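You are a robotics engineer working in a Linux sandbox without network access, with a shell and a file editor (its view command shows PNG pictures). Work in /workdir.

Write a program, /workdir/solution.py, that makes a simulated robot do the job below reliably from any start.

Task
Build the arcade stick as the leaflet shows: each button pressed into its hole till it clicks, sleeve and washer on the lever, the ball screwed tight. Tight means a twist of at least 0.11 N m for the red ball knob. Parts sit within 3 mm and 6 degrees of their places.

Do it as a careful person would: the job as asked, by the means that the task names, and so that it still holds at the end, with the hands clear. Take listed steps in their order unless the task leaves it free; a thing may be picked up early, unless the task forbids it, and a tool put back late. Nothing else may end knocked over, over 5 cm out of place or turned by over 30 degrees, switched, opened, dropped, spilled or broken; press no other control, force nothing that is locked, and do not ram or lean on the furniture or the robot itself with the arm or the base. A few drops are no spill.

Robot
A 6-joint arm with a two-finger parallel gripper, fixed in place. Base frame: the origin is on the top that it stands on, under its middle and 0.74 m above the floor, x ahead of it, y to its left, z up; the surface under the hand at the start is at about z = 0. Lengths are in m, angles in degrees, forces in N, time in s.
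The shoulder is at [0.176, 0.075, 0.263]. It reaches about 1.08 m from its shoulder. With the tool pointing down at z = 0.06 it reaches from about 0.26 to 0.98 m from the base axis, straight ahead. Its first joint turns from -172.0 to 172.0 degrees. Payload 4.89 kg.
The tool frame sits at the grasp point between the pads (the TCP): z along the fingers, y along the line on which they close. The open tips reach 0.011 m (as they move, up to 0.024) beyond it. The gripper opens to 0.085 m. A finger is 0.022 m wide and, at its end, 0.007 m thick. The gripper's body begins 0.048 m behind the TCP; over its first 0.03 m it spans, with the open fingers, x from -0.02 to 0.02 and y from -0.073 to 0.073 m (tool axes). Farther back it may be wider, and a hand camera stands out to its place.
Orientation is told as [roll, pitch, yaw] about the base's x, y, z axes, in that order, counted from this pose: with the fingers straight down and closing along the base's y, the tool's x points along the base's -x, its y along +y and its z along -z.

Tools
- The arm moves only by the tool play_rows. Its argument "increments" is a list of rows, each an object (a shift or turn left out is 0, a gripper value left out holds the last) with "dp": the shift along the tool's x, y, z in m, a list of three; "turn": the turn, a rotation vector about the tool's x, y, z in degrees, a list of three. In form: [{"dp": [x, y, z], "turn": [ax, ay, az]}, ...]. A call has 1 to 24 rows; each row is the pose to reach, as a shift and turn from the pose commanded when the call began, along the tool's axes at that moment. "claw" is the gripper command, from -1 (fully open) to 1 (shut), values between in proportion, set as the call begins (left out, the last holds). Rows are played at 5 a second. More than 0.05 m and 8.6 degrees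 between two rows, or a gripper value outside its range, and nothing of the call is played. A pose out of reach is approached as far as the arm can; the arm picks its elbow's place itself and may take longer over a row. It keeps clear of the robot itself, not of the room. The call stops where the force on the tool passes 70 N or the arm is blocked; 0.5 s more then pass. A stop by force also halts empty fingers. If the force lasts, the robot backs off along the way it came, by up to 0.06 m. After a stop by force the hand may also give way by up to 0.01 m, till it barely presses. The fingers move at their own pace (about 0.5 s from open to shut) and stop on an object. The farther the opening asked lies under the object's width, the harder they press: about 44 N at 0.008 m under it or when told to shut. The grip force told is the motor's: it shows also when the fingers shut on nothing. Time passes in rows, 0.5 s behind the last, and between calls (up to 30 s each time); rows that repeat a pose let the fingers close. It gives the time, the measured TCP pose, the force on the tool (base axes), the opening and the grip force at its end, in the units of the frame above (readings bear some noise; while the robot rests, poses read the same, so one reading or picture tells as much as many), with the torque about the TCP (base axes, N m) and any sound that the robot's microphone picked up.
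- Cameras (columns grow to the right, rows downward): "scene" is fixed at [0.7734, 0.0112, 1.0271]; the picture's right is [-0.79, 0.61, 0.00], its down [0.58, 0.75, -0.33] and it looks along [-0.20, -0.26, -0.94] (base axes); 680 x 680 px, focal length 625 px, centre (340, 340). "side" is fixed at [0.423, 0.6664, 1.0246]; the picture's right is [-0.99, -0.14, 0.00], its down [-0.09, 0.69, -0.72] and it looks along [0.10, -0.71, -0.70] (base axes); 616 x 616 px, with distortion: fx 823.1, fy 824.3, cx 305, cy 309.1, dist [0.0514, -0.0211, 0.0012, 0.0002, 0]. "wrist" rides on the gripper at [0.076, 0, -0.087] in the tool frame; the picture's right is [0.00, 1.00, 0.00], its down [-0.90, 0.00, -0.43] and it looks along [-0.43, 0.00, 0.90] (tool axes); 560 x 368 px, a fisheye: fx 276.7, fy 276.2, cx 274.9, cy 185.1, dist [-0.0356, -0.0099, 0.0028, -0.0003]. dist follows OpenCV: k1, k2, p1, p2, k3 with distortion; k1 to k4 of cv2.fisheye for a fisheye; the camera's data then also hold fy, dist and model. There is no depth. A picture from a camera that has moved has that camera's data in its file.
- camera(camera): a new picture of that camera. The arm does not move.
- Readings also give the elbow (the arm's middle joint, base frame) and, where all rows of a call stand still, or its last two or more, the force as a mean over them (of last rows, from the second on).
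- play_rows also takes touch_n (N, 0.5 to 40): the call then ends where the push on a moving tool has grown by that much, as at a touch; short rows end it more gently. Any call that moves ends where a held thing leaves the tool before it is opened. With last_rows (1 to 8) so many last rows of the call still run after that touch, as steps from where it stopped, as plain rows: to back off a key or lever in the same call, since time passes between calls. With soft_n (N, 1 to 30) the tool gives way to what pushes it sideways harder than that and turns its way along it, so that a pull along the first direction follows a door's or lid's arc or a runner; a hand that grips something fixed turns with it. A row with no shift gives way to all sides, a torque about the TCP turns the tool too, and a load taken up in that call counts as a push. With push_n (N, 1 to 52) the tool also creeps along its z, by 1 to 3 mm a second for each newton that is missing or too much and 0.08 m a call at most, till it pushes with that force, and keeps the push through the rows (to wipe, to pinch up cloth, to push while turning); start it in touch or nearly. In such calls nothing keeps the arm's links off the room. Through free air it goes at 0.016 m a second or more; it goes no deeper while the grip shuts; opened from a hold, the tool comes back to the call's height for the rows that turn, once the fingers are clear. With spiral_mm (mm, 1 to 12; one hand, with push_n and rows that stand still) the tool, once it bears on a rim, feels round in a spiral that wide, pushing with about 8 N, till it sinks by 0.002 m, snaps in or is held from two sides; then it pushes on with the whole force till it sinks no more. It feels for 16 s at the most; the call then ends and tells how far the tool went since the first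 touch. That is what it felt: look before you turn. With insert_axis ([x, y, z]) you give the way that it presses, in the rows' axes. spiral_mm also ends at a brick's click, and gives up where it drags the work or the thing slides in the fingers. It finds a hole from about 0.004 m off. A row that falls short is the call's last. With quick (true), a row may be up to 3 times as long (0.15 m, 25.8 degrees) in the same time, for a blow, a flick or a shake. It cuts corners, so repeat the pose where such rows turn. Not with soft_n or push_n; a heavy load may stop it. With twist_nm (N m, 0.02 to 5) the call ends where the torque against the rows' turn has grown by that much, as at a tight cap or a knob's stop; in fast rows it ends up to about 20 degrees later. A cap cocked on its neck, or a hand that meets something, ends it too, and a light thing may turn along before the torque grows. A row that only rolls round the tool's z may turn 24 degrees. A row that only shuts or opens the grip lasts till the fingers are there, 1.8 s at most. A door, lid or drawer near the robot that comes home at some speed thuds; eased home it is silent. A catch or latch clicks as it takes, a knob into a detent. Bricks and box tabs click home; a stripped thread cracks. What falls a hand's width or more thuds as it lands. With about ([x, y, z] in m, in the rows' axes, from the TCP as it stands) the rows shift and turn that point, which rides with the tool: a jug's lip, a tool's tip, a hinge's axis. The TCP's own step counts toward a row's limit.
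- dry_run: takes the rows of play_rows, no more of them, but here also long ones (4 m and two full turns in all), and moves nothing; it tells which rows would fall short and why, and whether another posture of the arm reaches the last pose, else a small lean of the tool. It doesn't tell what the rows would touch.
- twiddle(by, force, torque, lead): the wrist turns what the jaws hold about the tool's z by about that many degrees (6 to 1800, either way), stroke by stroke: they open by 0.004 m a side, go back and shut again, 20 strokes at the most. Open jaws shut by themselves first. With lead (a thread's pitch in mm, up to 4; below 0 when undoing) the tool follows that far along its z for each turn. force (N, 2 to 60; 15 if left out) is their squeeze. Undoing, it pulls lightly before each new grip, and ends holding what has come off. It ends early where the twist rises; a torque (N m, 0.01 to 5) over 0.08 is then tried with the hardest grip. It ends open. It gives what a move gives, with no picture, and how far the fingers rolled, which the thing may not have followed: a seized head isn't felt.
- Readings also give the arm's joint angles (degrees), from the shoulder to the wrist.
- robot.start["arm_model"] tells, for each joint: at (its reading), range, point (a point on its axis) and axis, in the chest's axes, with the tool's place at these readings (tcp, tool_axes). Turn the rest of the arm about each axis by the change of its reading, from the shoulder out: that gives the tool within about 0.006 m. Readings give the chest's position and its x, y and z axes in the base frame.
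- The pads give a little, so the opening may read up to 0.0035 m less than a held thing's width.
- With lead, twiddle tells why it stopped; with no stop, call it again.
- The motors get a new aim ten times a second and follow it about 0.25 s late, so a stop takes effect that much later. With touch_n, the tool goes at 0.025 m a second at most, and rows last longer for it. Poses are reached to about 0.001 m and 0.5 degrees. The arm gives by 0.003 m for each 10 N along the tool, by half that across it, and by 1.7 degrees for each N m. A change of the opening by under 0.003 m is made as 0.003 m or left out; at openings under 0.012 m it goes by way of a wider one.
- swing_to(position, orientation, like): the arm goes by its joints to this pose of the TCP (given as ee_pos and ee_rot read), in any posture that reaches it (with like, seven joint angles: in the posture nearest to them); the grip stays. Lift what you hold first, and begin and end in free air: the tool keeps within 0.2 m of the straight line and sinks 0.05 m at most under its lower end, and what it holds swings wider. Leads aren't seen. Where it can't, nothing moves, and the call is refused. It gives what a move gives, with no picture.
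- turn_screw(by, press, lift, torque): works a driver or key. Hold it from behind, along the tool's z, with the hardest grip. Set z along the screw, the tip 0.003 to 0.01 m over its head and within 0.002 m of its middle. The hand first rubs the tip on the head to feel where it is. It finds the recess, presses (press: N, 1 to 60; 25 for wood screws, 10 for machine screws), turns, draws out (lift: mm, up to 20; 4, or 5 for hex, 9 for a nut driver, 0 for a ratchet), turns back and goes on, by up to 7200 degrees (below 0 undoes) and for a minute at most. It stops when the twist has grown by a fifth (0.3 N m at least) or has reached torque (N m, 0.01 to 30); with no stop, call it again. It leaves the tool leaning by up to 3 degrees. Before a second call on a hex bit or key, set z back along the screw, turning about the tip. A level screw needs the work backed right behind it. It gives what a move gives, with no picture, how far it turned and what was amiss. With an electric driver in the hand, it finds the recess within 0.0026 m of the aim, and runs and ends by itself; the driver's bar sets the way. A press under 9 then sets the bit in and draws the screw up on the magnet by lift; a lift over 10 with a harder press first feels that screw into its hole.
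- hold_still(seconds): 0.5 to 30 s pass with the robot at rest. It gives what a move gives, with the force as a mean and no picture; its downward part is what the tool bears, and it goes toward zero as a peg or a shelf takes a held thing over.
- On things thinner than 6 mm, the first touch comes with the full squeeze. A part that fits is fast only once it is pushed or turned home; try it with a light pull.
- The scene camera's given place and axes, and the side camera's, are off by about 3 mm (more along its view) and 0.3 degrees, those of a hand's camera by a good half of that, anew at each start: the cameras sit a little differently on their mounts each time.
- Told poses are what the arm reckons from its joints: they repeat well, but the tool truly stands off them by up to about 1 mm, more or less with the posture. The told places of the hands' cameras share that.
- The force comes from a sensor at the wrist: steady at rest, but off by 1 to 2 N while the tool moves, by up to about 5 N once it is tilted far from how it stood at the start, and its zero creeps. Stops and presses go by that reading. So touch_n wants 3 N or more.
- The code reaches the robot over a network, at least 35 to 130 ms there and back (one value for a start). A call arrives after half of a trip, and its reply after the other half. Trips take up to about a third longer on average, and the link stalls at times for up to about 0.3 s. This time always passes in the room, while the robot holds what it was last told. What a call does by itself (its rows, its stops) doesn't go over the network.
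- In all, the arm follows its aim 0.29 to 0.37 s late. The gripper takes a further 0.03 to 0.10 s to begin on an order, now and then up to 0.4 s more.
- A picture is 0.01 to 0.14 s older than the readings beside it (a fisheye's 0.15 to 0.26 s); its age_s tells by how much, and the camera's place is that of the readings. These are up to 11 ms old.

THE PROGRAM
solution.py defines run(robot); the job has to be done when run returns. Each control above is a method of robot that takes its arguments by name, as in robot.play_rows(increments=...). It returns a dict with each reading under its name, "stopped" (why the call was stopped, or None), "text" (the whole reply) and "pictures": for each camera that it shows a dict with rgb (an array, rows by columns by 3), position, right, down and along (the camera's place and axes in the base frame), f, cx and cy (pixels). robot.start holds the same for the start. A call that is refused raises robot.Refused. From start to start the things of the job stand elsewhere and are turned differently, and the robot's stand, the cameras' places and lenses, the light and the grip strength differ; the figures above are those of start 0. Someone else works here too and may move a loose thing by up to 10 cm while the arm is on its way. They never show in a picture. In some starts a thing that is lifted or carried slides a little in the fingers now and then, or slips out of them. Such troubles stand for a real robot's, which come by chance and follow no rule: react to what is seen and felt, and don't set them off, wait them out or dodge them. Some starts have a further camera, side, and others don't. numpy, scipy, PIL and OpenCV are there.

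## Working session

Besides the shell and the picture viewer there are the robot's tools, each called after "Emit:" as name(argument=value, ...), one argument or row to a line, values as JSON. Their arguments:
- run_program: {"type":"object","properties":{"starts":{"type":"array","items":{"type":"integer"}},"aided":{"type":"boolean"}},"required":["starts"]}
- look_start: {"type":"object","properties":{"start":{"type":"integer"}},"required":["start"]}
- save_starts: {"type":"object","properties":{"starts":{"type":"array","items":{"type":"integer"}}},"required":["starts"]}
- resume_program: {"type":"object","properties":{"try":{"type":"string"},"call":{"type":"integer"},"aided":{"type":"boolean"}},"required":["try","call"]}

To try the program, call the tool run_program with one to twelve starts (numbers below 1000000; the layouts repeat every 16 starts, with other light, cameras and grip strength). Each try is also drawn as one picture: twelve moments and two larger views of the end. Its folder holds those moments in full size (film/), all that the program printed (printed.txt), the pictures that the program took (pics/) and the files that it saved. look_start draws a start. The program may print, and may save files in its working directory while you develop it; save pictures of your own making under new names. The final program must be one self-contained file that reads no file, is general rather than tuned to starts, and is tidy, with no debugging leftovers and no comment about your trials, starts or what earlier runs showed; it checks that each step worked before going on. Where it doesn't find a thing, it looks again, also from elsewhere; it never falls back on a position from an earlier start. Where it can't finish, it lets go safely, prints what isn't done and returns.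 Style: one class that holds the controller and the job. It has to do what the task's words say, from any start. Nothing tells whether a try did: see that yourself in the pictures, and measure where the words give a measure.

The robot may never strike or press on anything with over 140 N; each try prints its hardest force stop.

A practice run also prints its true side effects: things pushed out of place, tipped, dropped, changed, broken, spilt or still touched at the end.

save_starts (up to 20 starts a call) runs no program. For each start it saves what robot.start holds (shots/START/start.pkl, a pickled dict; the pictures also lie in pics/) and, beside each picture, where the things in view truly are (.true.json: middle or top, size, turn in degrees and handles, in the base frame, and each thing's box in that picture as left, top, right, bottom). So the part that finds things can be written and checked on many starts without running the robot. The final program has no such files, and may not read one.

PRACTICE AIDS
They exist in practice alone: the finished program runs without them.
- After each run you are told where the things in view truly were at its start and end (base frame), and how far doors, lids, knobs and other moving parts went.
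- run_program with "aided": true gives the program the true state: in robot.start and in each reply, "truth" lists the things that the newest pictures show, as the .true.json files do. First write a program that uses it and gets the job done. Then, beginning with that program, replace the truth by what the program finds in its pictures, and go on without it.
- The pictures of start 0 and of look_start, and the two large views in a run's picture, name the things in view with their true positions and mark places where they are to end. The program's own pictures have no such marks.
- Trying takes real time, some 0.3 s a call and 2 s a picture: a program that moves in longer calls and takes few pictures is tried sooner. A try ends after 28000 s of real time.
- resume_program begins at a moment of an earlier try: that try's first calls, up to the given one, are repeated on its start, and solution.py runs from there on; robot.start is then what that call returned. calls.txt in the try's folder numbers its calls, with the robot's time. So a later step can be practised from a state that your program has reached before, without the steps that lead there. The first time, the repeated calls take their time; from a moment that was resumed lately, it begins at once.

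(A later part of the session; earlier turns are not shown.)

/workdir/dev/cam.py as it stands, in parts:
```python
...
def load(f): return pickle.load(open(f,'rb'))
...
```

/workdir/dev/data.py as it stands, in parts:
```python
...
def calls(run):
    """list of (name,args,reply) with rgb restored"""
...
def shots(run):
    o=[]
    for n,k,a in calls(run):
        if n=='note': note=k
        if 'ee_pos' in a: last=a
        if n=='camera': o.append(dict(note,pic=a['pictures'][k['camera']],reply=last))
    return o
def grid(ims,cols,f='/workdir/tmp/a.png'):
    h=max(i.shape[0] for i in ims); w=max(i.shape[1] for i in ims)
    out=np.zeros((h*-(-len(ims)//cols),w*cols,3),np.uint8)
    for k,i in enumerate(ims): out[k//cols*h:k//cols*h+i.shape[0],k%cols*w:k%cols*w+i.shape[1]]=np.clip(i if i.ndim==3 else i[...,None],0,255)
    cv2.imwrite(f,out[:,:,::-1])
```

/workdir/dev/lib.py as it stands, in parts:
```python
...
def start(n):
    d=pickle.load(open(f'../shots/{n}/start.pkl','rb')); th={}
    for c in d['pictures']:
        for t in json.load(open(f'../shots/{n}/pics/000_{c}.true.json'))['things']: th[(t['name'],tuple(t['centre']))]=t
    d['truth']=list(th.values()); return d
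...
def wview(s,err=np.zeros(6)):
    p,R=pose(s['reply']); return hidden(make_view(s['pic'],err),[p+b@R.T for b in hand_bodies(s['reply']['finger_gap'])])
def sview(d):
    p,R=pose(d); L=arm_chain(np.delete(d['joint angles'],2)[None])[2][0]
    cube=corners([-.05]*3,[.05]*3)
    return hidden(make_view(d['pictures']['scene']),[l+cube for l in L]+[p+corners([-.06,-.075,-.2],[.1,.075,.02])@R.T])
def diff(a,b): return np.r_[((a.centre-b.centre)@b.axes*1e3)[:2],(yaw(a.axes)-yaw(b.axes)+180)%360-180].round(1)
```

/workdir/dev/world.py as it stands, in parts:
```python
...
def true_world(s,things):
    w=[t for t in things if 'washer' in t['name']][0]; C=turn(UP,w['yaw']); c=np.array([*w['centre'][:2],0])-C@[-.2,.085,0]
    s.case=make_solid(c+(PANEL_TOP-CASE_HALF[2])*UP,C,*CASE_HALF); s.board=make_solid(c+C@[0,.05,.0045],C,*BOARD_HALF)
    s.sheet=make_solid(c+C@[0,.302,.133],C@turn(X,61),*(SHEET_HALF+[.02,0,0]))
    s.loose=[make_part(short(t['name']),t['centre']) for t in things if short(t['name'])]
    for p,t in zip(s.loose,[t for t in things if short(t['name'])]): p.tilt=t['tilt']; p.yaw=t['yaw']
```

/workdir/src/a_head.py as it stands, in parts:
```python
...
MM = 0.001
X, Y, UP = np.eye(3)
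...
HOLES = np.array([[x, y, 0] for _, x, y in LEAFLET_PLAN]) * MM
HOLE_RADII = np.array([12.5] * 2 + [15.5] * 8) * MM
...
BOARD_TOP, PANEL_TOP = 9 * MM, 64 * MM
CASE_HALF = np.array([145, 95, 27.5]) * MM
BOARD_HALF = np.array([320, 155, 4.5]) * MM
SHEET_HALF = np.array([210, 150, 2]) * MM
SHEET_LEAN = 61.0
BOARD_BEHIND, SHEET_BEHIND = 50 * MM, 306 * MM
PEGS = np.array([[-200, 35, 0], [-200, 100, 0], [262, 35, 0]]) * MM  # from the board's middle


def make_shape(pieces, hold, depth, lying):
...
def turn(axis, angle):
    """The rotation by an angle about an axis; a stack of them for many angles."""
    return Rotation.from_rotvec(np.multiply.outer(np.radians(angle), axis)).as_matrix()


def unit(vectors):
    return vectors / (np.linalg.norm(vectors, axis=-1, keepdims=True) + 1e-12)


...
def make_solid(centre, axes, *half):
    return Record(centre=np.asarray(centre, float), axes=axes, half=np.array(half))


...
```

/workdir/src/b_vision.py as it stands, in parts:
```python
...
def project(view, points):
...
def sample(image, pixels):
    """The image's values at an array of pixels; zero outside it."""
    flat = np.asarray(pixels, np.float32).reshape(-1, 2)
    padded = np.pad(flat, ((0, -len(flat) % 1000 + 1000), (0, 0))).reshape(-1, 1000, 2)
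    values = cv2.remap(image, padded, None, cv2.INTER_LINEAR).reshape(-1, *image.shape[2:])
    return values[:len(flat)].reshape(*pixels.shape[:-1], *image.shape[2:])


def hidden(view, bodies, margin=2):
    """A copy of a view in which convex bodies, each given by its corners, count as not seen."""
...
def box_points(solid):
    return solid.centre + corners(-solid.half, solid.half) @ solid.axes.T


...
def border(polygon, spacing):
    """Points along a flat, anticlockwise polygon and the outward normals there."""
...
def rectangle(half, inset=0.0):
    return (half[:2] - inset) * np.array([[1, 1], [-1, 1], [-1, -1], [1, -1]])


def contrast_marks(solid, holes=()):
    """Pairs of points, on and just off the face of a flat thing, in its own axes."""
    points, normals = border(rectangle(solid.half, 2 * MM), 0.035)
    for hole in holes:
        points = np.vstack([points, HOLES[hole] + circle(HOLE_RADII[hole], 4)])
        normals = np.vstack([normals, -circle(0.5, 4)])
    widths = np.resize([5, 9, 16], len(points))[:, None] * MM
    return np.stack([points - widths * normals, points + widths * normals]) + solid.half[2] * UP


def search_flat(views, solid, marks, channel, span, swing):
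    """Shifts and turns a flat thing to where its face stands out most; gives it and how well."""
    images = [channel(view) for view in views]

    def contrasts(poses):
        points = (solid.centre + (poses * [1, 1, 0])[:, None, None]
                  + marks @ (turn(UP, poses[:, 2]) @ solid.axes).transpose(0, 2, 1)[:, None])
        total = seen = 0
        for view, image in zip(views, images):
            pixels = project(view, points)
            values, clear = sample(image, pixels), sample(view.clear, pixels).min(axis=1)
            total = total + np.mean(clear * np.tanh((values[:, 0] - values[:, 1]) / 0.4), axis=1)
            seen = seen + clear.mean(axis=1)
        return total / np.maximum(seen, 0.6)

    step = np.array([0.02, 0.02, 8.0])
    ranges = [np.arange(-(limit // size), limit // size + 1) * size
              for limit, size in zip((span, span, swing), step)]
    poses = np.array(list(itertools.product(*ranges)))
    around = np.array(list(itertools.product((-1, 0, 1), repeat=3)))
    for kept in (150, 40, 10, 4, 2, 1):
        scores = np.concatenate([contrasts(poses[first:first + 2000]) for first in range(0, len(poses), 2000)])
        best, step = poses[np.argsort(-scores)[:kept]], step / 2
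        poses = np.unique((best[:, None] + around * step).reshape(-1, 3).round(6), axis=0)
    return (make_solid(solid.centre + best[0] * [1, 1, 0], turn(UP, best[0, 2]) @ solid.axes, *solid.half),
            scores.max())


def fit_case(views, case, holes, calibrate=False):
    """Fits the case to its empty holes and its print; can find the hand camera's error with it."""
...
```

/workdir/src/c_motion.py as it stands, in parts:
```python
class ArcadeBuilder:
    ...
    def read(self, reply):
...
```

```bash
cd /workdir && for f in proxy data lib world e5 fake mont t1; do echo "=== $f"; cat dev/$f.py; done
```

```text
=== proxy
import pickle, time
class Proxy:
    """Development only: logs every call."""
    def __init__(s,robot):
        s.r=robot; s.start=robot.start; s.Refused=robot.Refused; s.f=open('log.pkl','wb'); s.n=0; s.put('start',{},robot.start)
    def put(s,name,k,a):
        b=dict(a); b['pictures']={c:{**p,'rgb':None} for c,p in a.get('pictures',{}).items()}
        pickle.dump((name,k,b),s.f); s.f.flush()
    def note(s,**k): pickle.dump(('note',k,{}),s.f); s.f.flush()
    def __getattr__(s,name):
        def f(**k):
            a=getattr(s.r,name)(**k); s.n+=1; s.put(name,k,a); return a
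        return f
=== data
import pickle,glob,cv2,numpy as np
def calls(run):
    """list of (name,args,reply) with rgb restored"""
    out=[]; f=open(f'{run}/log.pkl','rb'); files={c:sorted(glob.glob(f'{run}/pics/*_{c}.png'),key=lambda n:int(n.split('/')[-1].split('_')[0])) for c in('scene','wrist','side')}
    while True:
        try: n,k,a=pickle.load(f)
        except EOFError: return out
        for c,p in a.get('pictures',{}).items():
            p['file']=files[c].pop(0); p['rgb']=cv2.imread(p['file'])[:,:,::-1].copy()
        out.append((n,k,a))
def shots(run):
    o=[]
    for n,k,a in calls(run):
        if n=='note': note=k
        if 'ee_pos' in a: last=a
        if n=='camera': o.append(dict(note,pic=a['pictures'][k['camera']],reply=last))
    return o
def grid(ims,cols,f='/workdir/tmp/a.png'):
    h=max(i.shape[0] for i in ims); w=max(i.shape[1] for i in ims)
    out=np.zeros((h*-(-len(ims)//cols),w*cols,3),np.uint8)
    for k,i in enumerate(ims): out[k//cols*h:k//cols*h+i.shape[0],k%cols*w:k%cols*w+i.shape[1]]=np.clip(i if i.ndim==3 else i[...,None],0,255)
    cv2.imwrite(f,out[:,:,::-1])
=== lib
from data import *
import json,time,sys
for f in ('../src/a_head.py','../src/b_vision.py','world.py'): exec(compile(open(f).read(),f,'exec'))
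np.set_printoptions(suppress=True,linewidth=200)
def yaw(A): return np.degrees(np.arctan2(A[1,0],A[0,0]))
def start(n):
    d=pickle.load(open(f'../shots/{n}/start.pkl','rb')); th={}
    for c in d['pictures']:
        for t in json.load(open(f'../shots/{n}/pics/000_{c}.true.json'))['things']: th[(t['name'],tuple(t['centre']))]=t
    d['truth']=list(th.values()); return d
def pose(a): return np.array(a['ee_pos']),Rotation.from_euler('xyz',a['ee_rot'],degrees=True).as_matrix()@DOWN
def wview(s,err=np.zeros(6)):
    p,R=pose(s['reply']); return hidden(make_view(s['pic'],err),[p+b@R.T for b in hand_bodies(s['reply']['finger_gap'])])
def sview(d):
    p,R=pose(d); L=arm_chain(np.delete(d['joint angles'],2)[None])[2][0]
    cube=corners([-.05]*3,[.05]*3)
    return hidden(make_view(d['pictures']['scene']),[l+cube for l in L]+[p+corners([-.06,-.075,-.2],[.1,.075,.02])@R.T])
def diff(a,b): return np.r_[((a.centre-b.centre)@b.axes*1e3)[:2],(yaw(a.axes)-yaw(b.axes)+180)%360-180].round(1)
=== world
NAMES={'lever sleeve':'sleeve','dust washer':'washer','red ball knob':'ball'}
def short(n): return NAMES.get(n) or (n.replace('small ','').split()[0] if 'button' in n else None)
def true_world(s,things):
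    w=[t for t in things if 'washer' in t['name']][0]; C=turn(UP,w['yaw']); c=np.array([*w['centre'][:2],0])-C@[-.2,.085,0]
    s.case=make_solid(c+(PANEL_TOP-CASE_HALF[2])*UP,C,*CASE_HALF); s.board=make_solid(c+C@[0,.05,.0045],C,*BOARD_HALF)
    s.sheet=make_solid(c+C@[0,.302,.133],C@turn(X,61),*(SHEET_HALF+[.02,0,0]))
    s.loose=[make_part(short(t['name']),t['centre']) for t in things if short(t['name'])]
    for p,t in zip(s.loose,[t for t in things if short(t['name'])]): p.tilt=t['tilt']; p.yaw=t['yaw']
=== e5
def run(robot):
    robot=Proxy(robot); s=ArcadeBuilder(robot); true_world(s,robot.start['truth']); t0=time.time()
    def pic(**k): robot.note(**k); robot.camera(camera='wrist')
    seen=[]
    for i in range(3):
        seen.append(s.face(s.on_case(np.zeros(3)),.22,62,seen)); pic(kind='case')
    for x,y in [(-.25,.12),(-.25,-.15),(.25,-.15),(.25,.12),(0,.15)]:
        try: s.face(s.on_case(np.array([x,y,-.05])),.3,85); pic(kind='survey')
        except RuntimeError as e: print('survey',e)
    for p in sorted(s.loose,key=lambda p:np.arctan2(*((p.centre-s.case.centre)@s.case.axes)[:2])):
        try:
            s.face(p.centre,.19); pic(kind='top',name=p.name,centre=p.centre,tilt=p.tilt)
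            g=s.plan_grasp(p); s.travel(g.position-.036*g.axes[:,2],g.axes,g.gap); pic(kind='pre',name=p.name,centre=p.centre,tilt=p.tilt)
            if p.name=='ball':
                seen=[]
                for i in range(3):
                    seen.append(s.face(p.centre,.17,42,seen)); pic(kind='low',name=p.name,centre=p.centre,tilt=p.tilt)
        except RuntimeError as e: print(p.name,p.centre,e,s.joints)
    print(round(time.time()-t0),'s real',round(time.process_time()),'cpu')
=== fake
import sys,pickle,json,time,os
sys.path.insert(0,'/workdir'); os.chdir('/workdir/tmp')
from solution import *
class Fake:
    Refused=ValueError
    def __init__(s,n):
        s.start=pickle.load(open(f'../shots/{n}/start.pkl','rb')); th={}
        for c in s.start['pictures']:
            for t in json.load(open(f'../shots/{n}/pics/000_{c}.true.json'))['things']: th[(t['name'],tuple(t['centre']))]=t
        s.start['truth']=list(th.values()); s.p=np.array(s.start['ee_pos']); s.R=Rotation.from_euler('xyz',s.start['ee_rot'],degrees=True).as_matrix()@DOWN; s.g=.085; s.t=0
    def play_rows(s,increments,claw=None,**k):
        p0,R0=s.p,s.R
        for r in increments:
            p=p0+R0@r.get('dp',[0,0,0]); R=R0@Rotation.from_rotvec(r.get('turn',[0,0,0]),degrees=True).as_matrix()
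            assert np.linalg.norm(p-s.p)<.05 and Rotation.from_matrix(R.T@s.R).magnitude()<.15
            s.p,s.R=p,R; s.t+=.2
        if claw is not None: s.g=(1-claw)/2*.085
        s.t+=.6
        return dict(stopped=None,ee_pos=s.p,ee_rot=Rotation.from_matrix(s.R@DOWN).as_euler('xyz',degrees=True),finger_gap=s.g,wrist_force=[0,0,0],moment=[0,0,0],**{'joint angles':np.insert(solve_arm(s.p,s.R,-5),2,0)})
    def camera(s,**k): return {}
for n in map(int,sys.argv[1:]):
    f=Fake(n); run(f); print(n,round(f.t))
=== mont
import sys,pickle,cv2,numpy as np
# usage: mont.py cols scale files...
cols=int(sys.argv[1]); sc=float(sys.argv[2]); ims=[]
args=sys.argv[3:]; crop=None
if ':' in args[0] and ',' in args[0]: crop=[list(map(int,x.split(':'))) for x in args.pop(0).split(',')]
for f in args:
    im=pickle.load(open(f,'rb'))['rgb'][:,:,::-1] if f.endswith('pkl') else cv2.imread(f)
    if crop: im=im[crop[1][0]:crop[1][1],crop[0][0]:crop[0][1]]
    im=cv2.resize(im,None,fx=sc,fy=sc,interpolation=cv2.INTER_CUBIC if sc>1 else cv2.INTER_AREA)
    cv2.putText(im,f.split('/')[-1][:-4],(2,12),0,.45,(0,255,255),1); ims.append(im)
h=max(i.shape[0] for i in ims); w=max(i.shape[1] for i in ims)
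out=np.zeros((h*-(-len(ims)//cols),w*cols,3),np.uint8)
for k,i in enumerate(ims): out[k//cols*h:k//cols*h+i.shape[0],k%cols*w:k%cols*w+i.shape[1]]=i
cv2.imwrite('/workdir/tmp/a.png',out)
=== t1
from lib import *
for n in range(32):
    d=start(n); w=Record(); true_world(w,d['truth']); v=sview(d); t=time.time()
    look=v.origin-v.axes[:,2]*v.origin[2]/v.axes[2,2]
    seed=make_solid([*look[:2],PANEL_TOP-CASE_HALF[2]],np.eye(3),*CASE_HALF)
    c,q=search_flat([v],seed,contrast_marks(seed,range(10)),paleness,.3,180)
    b=make_solid([*(c.centre+c.axes@[0,.05,0])[:2],.0045],c.axes,*BOARD_HALF); vv=hidden(v,[box_points(c)])
    b,qb=search_flat([vv],b,contrast_marks(b),greenness,.11,17)
    l=make_solid([*(c.centre+c.axes@[0,.306,0])[:2],.132],c.axes@turn(X,61),*SHEET_HALF)
    l,ql=search_flat([vv],l,contrast_marks(l),paleness,.11,17)
    L=[x for x in start(n%16)['truth']+d['truth'] if 'leaflet' in x['name']]
    dl=diff(l,make_solid(np.array(L[0]['centre'])+turn(UP,L[0]['yaw'])@[0,-.023,0],turn(UP,L[0]['yaw']),1)) if L else None
    print(n,((look-w.case.centre)@w.case.axes)[:2].round(2),diff(c,w.case),'%.2f'%q,diff(b,w.board),'%.2f'%qb,dl,'%.2f'%ql,'%.1f'%(time.time()-t))
```

View /workdir/start0/pics/000_scene.png

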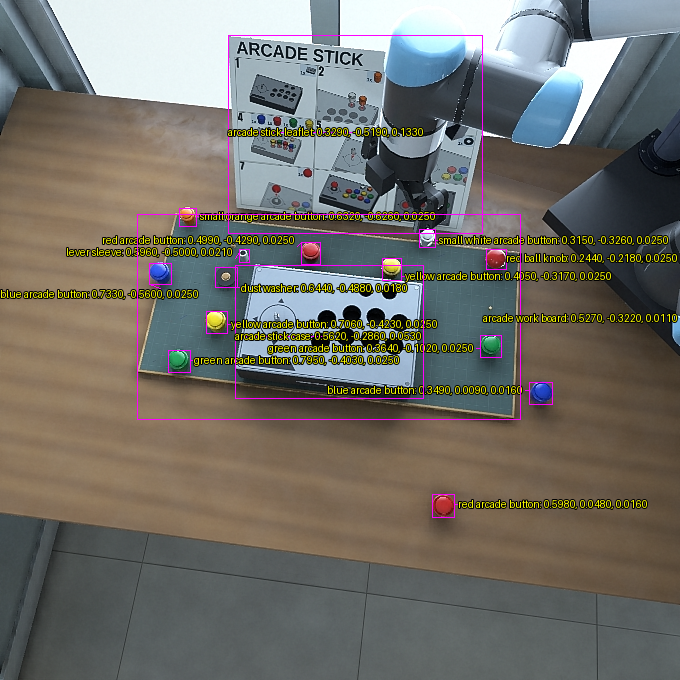

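```bash
cd /workdir/dev && cat > t2.py <<'E'
from lib import *
S=shots('../runs/010_start'+sys.argv[1])
grid([s['pic']['rgb'] for s in S if s['kind'] in('case','survey')]+[S[8]['pic']['rgb']],3)
E
python3 t2.py 7
```

```text
(no output)
```

View /workdir/tmp/a.png

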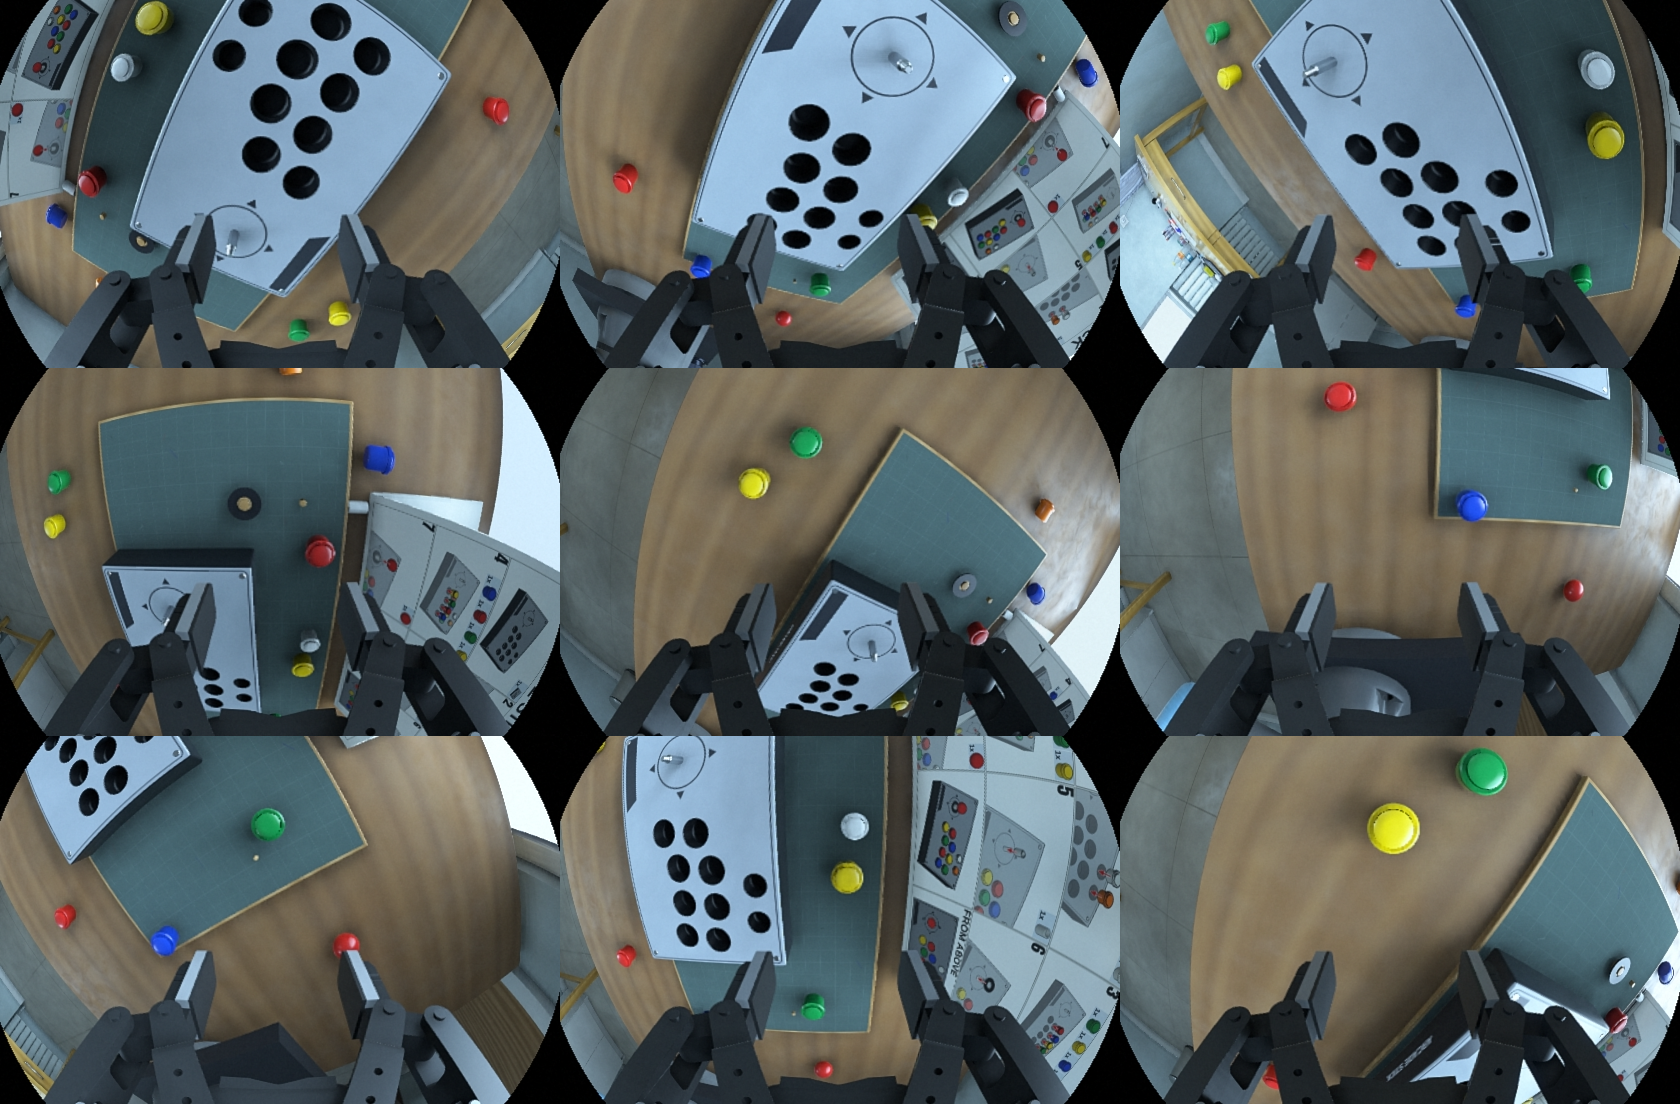

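```bash
cd /workdir/dev && cat > t3.py <<'E'
from lib import *
errs={}
for n in (2,4,7,8,9,15):
    run=f'../runs/010_start{n}'; C=calls(run); S=shots(run); w=Record(); true_world(w,start(n)['truth'])
    V=[wview(s) for s in S if s['kind']=='case']; t=time.time()
    seed=make_solid(w.case.centre+[.01,-.008,0],turn(UP,2)@w.case.axes,*CASE_HALF)
    c,q=search_flat(V,seed,contrast_marks(seed,range(10)),paleness,.04,9)
    c1,e=fit_case(V,c,range(10),True); errs[n]=e
    print(n,diff(c,w.case),'%.2f'%q,diff(c1,w.case),(e[:3]*1e3).round(1),np.degrees(e[3:]).round(2),'%.1f'%(time.time()-t))
    for s in S[:8]:
        v=wview(s,e); 
        vis=sample(v.clear,project(v,c1.centre+(HOLES+[0,0,.0275])@c1.axes.T)).sum()
        if vis>5: print('   ',s['kind'],vis,diff(fit_case([v],c1,range(10))[0],c1))
pickle.dump(errs,open('../tmp/errs.pkl','wb'))
E
python3 t3.py
```

```text
2 [-0.  -0.1  0.2] 0.93 [ 0.   0.1 -0. ] [0.5 1.5 1.4] [ 0.02 -0.07 -0.08] 0.4
    case 10.0 [ 0.1  0.  -0. ]
    case 9.0 [-0.   0.1  0. ]
    case 8.0 [-0.  -0.2  0.1]
    survey 10.0 [-0.5 -0.3  0. ]
4 [-0.5 -0.   1. ] 0.94 [-0.2  0.9 -0.2] [-0.7  0.1  1.4] [-0.01 -0.08  0.26] 0.4
    case 10.0 [ 0.  -0.1  0. ]
    case 9.0 [-0.1  0.  -0. ]
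    case 10.0 [0.1 0.1 0. ]
    survey 10.0 [0.5 0.8 0. ]
    survey 9.0 [ 0.1 -0.1  0.1]
7 [ 0.6 -0.8  1. ] 0.93 [ 0.4 -0.4 -0.1] [-0.3 -0.1 -1. ] [ 0.07 -0.2   0.17] 0.6
    case 10.0 [ 0.  0. -0.]
    case 9.0 [-0.   0.1 -0. ]
    case 8.0 [-0.  -0.1  0.1]
    survey 10.0 [-0.5  0.1  0.1]
8 [-0.  -1.4  0.8] 0.94 [-0.3 -0.2 -0.3] [ 1.2 -1.1 -1.4] [ 0.05 -0.27  0.25] 0.3
    case 10.0 [ 0.1  0.  -0. ]
    case 9.0 [-0.   0.1  0. ]
    case 8.0 [-0.  -0.2  0.1]
    survey 10.0 [-0.6  0.3 -0. ]
9 [-1.4 -1.2  0.8] 0.93 [-1.  -0.4  0.1] [ 1.2  1.1 -0. ] [ 0.06 -0.1   0.07] 0.3
    case 10.0 [-0.  -0.1 -0. ]
    case 9.0 [ 0.2 -0.1  0.1]
    case 10.0 [-0.1  0.2 -0.1]
    survey 10.0 [-0.9  0.5  0. ]
    survey 9.0 [ 0.6 -0.  -0.1]
15 [0.6 0.5 0.5] 0.92 [ 0.6  0.9 -0.3] [0.8 0.3 3.5] [-0.   -0.31  0.  ] 0.3
    case 10.0 [-0.  0. -0.]
    case 9.0 [ 0. -0.  0.]
    case 8.0 [-0.  0.  0.]
    survey 10.0 [-0.6 -0.4  0. ]
```

```bash
cd /workdir/dev && cat > t4.py <<'E'
from lib import *
errs=pickle.load(open('../tmp/errs.pkl','rb')); ims=[]
for n in (2,4,7,8,9,15):
    run=f'../runs/010_start{n}'; S=shots(run); d=start(n); w=Record(); true_world(w,d['truth'])
    L=[x for x in start(n+16)['truth']+d['truth'] if 'leaflet' in x['name']]
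    print(n,L[-1] if L else None)
    c=w.case
    l=make_solid([*(c.centre+c.axes@[0,.306,0])[:2],.132],c.axes@turn(X,61),*SHEET_HALF)
    if L: A=turn(UP,L[-1]['yaw']); l=make_solid([*(np.array(L[-1]['centre'])+A@[0,-.023,0])[:2],.132],A@turn(X,61),*SHEET_HALF)
    g=np.stack(np.meshgrid(np.arange(-.25,.25,.00125),np.arange(.18,-.18,-.00125),[.002]),-1)[:,:,0]
    for v in [sview(d),wview(S[3],errs[n]),wview(S[7],errs[n])]:
        im=sample(v.rgb,project(v,l.centre+g@l.axes.T)).copy(); cv2.rectangle(im,(32,24),(368,264),(255,0,255),1); ims.append(im)
grid(ims[:12],3)
E
python3 t4.py
```

```text
2 {'name': 'arcade stick leaflet', 'centre': [0.582, -0.528, 0.133], 'size': [0.42, 0.193, 0.265], 'yaw': 180.0, 'tilt': 0, 'foot_top_z': [0.0, 0.265], 'box': [72, 146, 298, 361]}
4 None
7 {'name': 'arcade stick leaflet', 'centre': [0.603, -0.536, 0.133], 'size': [0.42, 0.193, 0.265], 'yaw': -179.0, 'tilt': 0, 'foot_top_z': [0.0, 0.265], 'box': [40, 99, 274, 330]}
8 {'name': 'arcade stick leaflet', 'centre': [0.602, -0.535, 0.133], 'size': [0.42, 0.193, 0.265], 'yaw': -179.0, 'tilt': 0, 'foot_top_z': [0.0, 0.265], 'box': [-11, 365, 316, 626]}
9 {'name': 'arcade stick leaflet', 'centre': [0.585, -0.464, 0.133], 'size': [0.42, 0.193, 0.265], 'yaw': -89.0, 'tilt': 0, 'foot_top_z': [0.0, 0.265], 'box': [332, 92, 582, 366]}
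15 {'name': 'arcade stick leaflet', 'centre': [0.6, -0.435, 0.133], 'size': [0.42, 0.193, 0.265], 'yaw': 180.0, 'tilt': 0, 'foot_top_z': [0.0, 0.265], 'box': [-10, 252, 233, 601]}
```

View /workdir/tmp/a.png

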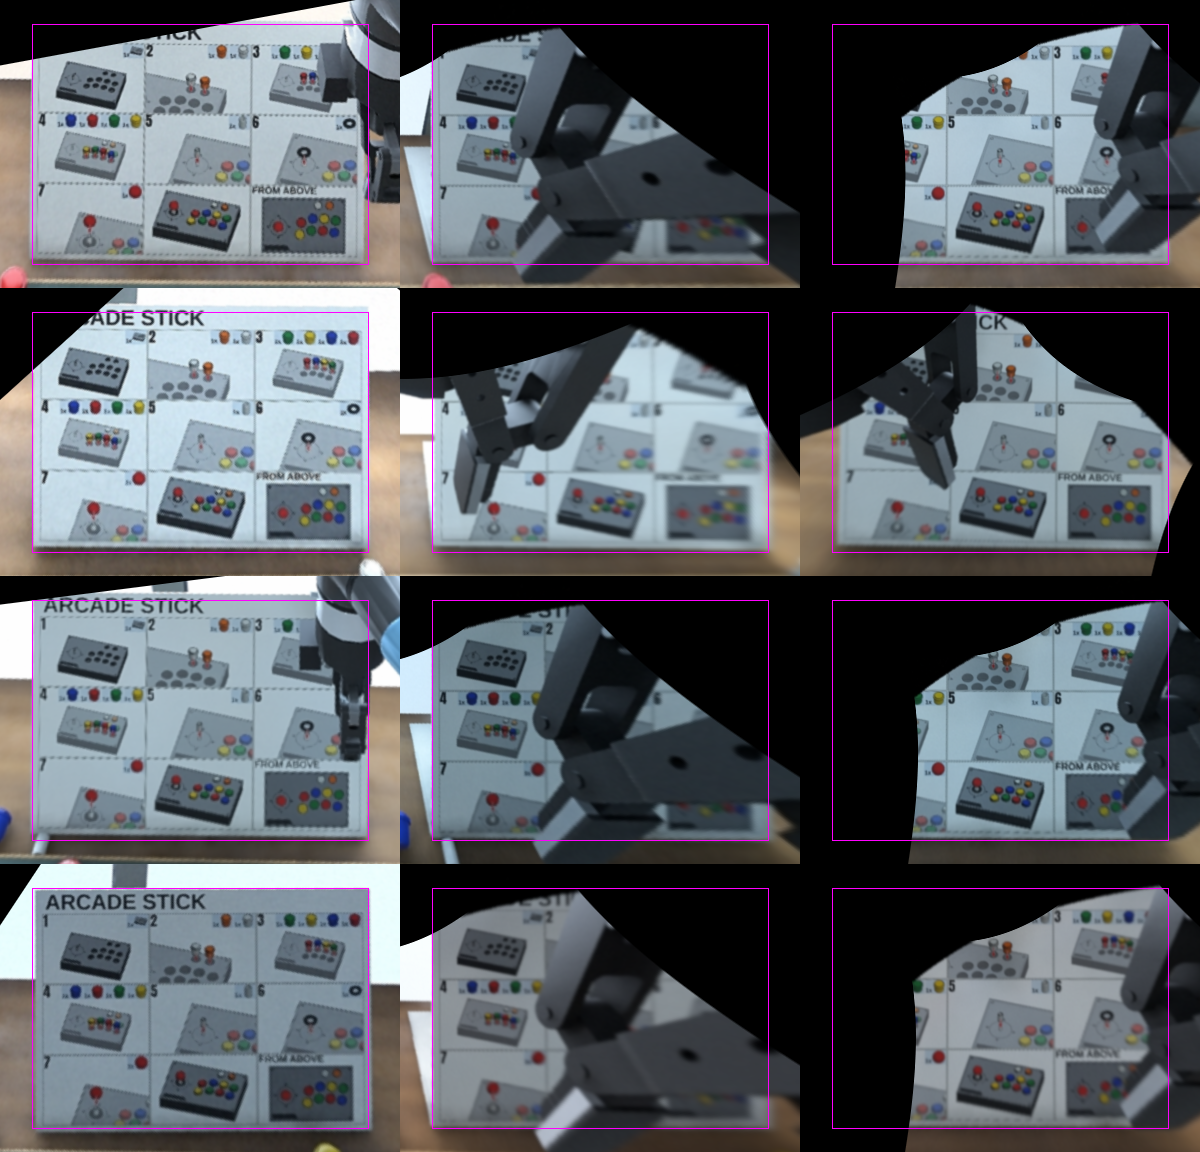

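```bash
cd /workdir && python3 - <<'E'
import re
a=open('src/a_head.py').read()
a=a.replace('''SHEET_LEAN = 61.0
''','''SHEET_LEAN = 61.0
SHEET_DRAWINGS = np.array([[[-160, 105], [-85, 92], [-100, 42], [-177, 60]],
                           [[-41, -59], [57, -75], [45, -135], [-55, -112]],
                           [[77, -66], [189, -66], [189, -135], [77, -135]]]) * MM
''')
open('src/a_head.py','w').write(a)
b=open('src/b_vision.py').read()
i=b.index('def contrast_marks'); j=b.index('def search_flat')
b=b[:i]+b[j:]
b=b.replace('''def search_flat(views, solid, marks, channel, span, swing):
    """Shifts and turns a flat thing to where its face stands out most; gives it and how well."""
    images = [channel(view) for view in views]
''','''def search_flat(views, solid, polygons, channel, span, swing):
    """Shifts and turns a flat thing to where polygons on its face stand out most; gives it and how well.

    The channel is high within an anticlockwise polygon and low within a clockwise one.
    """
    images = [channel(view) for view in views]
    points, normals = map(np.vstack, zip(*(border(polygon, 0.03) for polygon in polygons)))
    widths = np.resize([5, 9, 14], len(points))[:, None] * MM
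    marks = np.stack([points - widths * normals, points + widths * normals]) + solid.half[2] * UP
''')
b=b.replace('''def search_flat(views''','''def case_polygons(holes):
    return [rectangle(CASE_HALF, 2 * MM)] + [HOLES[hole, :2] + rectangle(np.full(2, HOLE_RADII[hole]))[::-1]
                                             for hole in holes]


def search_flat(views''')
open('src/b_vision.py','w').write(b)
E
cd dev && cat > t1.py <<'E'
from lib import *
for n in range(32):
    d=start(n); w=Record(); true_world(w,d['truth']); v=sview(d); t=time.time()
    look=v.origin-v.axes[:,2]*v.origin[2]/v.axes[2,2]
    seed=make_solid([*look[:2],PANEL_TOP-CASE_HALF[2]],np.eye(3),*CASE_HALF)
    c,q=search_flat([v],seed,case_polygons(range(10)),paleness,.3,180)
    b=make_solid([*(c.centre+c.axes@[0,.05,0])[:2],.0045],c.axes,*BOARD_HALF); vv=hidden(v,[box_points(c)])
    b,qb=search_flat([vv],b,[rectangle(BOARD_HALF,.002)],greenness,.11,17)
    l=make_solid([*(c.centre+c.axes@[0,.306,0])[:2],.132],c.axes@turn(X,61),*SHEET_HALF)
    l,ql=search_flat([vv],l,SHEET_DRAWINGS,paleness,.11,17)
    L=[x for x in start(n%16)['truth']+d['truth'] if 'leaflet' in x['name']]
    dl=diff(l,make_solid(np.array(L[0]['centre'])+turn(UP,L[0]['yaw'])@[0,-.023,0],turn(UP,L[0]['yaw']),1)) if L else None
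    print(n,diff(c,w.case),'%.2f'%q,diff(b,w.board),'%.2f'%qb,dl,'%.2f'%ql,'%.1f'%(time.time()-t))
E
python3 t1.py
```

```text
0 [ 2.6 -1.7  1.2] 0.96 [ 2.  -4.8  0. ] 0.86 [-10.2  -9.5  -2.8] 0.58 0.7
1 [ 5.5 -2.7  0. ] 0.94 [ 3.6 -3.4  0.2] 0.93 [ 3.  -2.7  1.8] 0.90 0.6
2 [-5.8  6.   0.2] 0.95 [-6.7  2.2 -0.5] 0.83 [-2.7  0.7 -0.5] 0.91 0.6
3 [ 1.3 -1.   0.5] 0.97 [ 2.7 -4.8  0. ] 0.81 None 0.92 0.6
4 [-0.1  1.3  1.5] 0.96 [ 0.5 -0.5  0.2] 0.94 None 0.91 0.6
5 [0.6 0.4 1.2] 0.93 [ 2.  -2.8 -0.2] 0.90 None 0.89 0.6
6 [-4.3  1.4  1.8] 0.94 [-7.1 -0.5  0.5] 0.86 [-4.8  0.7  0.8] 0.90 0.6
7 [-0.6  3.3  1.2] 0.93 [-1.7  2.6 -0.2] 0.91 [-1.5  3.1  0.8] 0.91 0.6
8 [ 1.1 -3.8  0.5] 0.94 [ 3.8 -5.7  0. ] 0.91 [ 3.  -7.4  2. ] 0.88 0.6
9 [ 7.3 13.5  0.5] 0.95 [ 3.8  9.7 -0.2] 0.88 None 0.90 0.6
10 [-3.9  6.3  0.8] 0.91 [-3.3  3.2  0.2] 0.93 None 0.88 0.5
11 [1.7 4.  1.2] 0.91 [-0.7  5.3 -0.2] 0.89 [-0.7  5.5  0.8] 0.87 0.5
12 [ 3.5 -6.6  1. ] 0.97 [-0.5 -8.5  0.2] 0.87 [ 4.4 -8.3  1. ] 0.90 0.5
13 [ 0.  -1.6  1.2] 0.78 [ 0.8 -2.9 -0.2] 0.87 [ 2.1 -4.6  0.5] 0.90 0.5
14 [-5.1  3.3  1.8] 0.93 [-2.9  2.6  0.5] 0.89 [-5.2  4.2  1.7] 0.89 0.5
15 [2.  7.2 0.8] 0.95 [0.1 5.3 0.2] 0.88 [-1.4  4.9  2. ] 0.89 0.6
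16 [0.3 1.2 1.2] 0.95 [-0.7 -1.4  0. ] 0.89 [ 0.6 -0.5  1.2] 0.90 0.5
17 [-7.  -5.1  0.7] 0.96 [-3.9 -6.4 -0.2] 0.89 [-4.8 -7.   1.5] 0.88 0.5
18 [-2.6 -1.2  1. ] 0.93 [-4.7 -3.7  0.2] 0.83 [ 1.  -4.   0.8] 0.89 0.5
19 [0.8 1.7 1.5] 0.93 [2.6 1.1 0. ] 0.89 [2.  0.8 0.3] 0.92 0.5
20 [0.  0.8 1.3] 0.94 [-1.1 -0.4 -0.2] 0.93 None 0.89 0.5
21 [-82.3  72.5 158.5] 0.29 [   0.6   -2.8 -180. ] 0.85 [-169.5 -492.8  151.5] 0.32 0.5
22 [0.7 1.  0.5] 0.96 [-0.3 -2.8 -0.2] 0.88 [ 2.5 -2.8  0.2] 0.90 0.5
23 [-7.5 -3.2  0.5] 0.94 [-4.8 -2.6 -0.2] 0.92 [-7.  -2.6  1. ] 0.90 0.5
24 [-6.1 -7.3 -0.8] 0.70 [ 1.5 -8.   0.2] 0.90 [ 0.  -9.6  1.2] 0.89 0.5
25 [-2.7 -2.1  1. ] 0.94 [-0.4 -1.5  0.2] 0.86 [-1.9 -3.7  2.2] 0.89 0.6
26 [1.6 2.1 0.2] 0.94 [ 3.2 -1.6 -0.2] 0.90 None 0.90 0.5
27 [-5.9  7.4  1.5] 0.94 [-5.   6.1 -1. ] 0.84 [-6.6  5.8  1. ] 0.89 0.5
28 [-3.  15.1  1.5] 0.93 [-3.  13.2  0.5] 0.89 [-1.6 16.5  0. ] 0.91 0.5
29 [4.1 0.4 1.2] 0.94 [ 7.4 -2.1 -0.5] 0.86 [ 4.9 -1.3  1.2] 0.88 0.5
30 [-7.   1.9  0.5] 0.94 [-4.3 -0.6  0. ] 0.89 [-4.2 -0.8 -0.5] 0.90 0.5
31 [-5.   2.3  0.8] 0.95 [-1.9  0.4  0.2] 0.89 [-2.8  2.5  1.2] 0.90 0.5
```

```bash
cd /workdir/dev && cat > t5.py <<'E'
from lib import *
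errs=pickle.load(open('../tmp/errs.pkl','rb')); rows={}
def crop(v,p,half=.03,n=72):
    z=unit(p-v.origin); x=unit(np.cross(v.axes[:,1],z)); y=np.cross(z,x); a=np.linspace(-half,half,n)
    return sample(v.rgb,project(v,p+a[None,:,None]*x+a[:,None,None]*y))
ims=[]
for n in (2,4,7,8,9,15):
    S=shots(f'../runs/010_start{n}')
    for kind in ('top','pre'):
        r=sorted([s for s in S if s['kind']==kind],key=lambda s:s['name'])
        ims+=[crop(wview(s,errs[n]),s['centre'],.03,110) for s in r]+[np.zeros((110,110,3))]*(13-len(r))
grid(ims,13)
E
python3 t5.py
```

```text
(no output)
```

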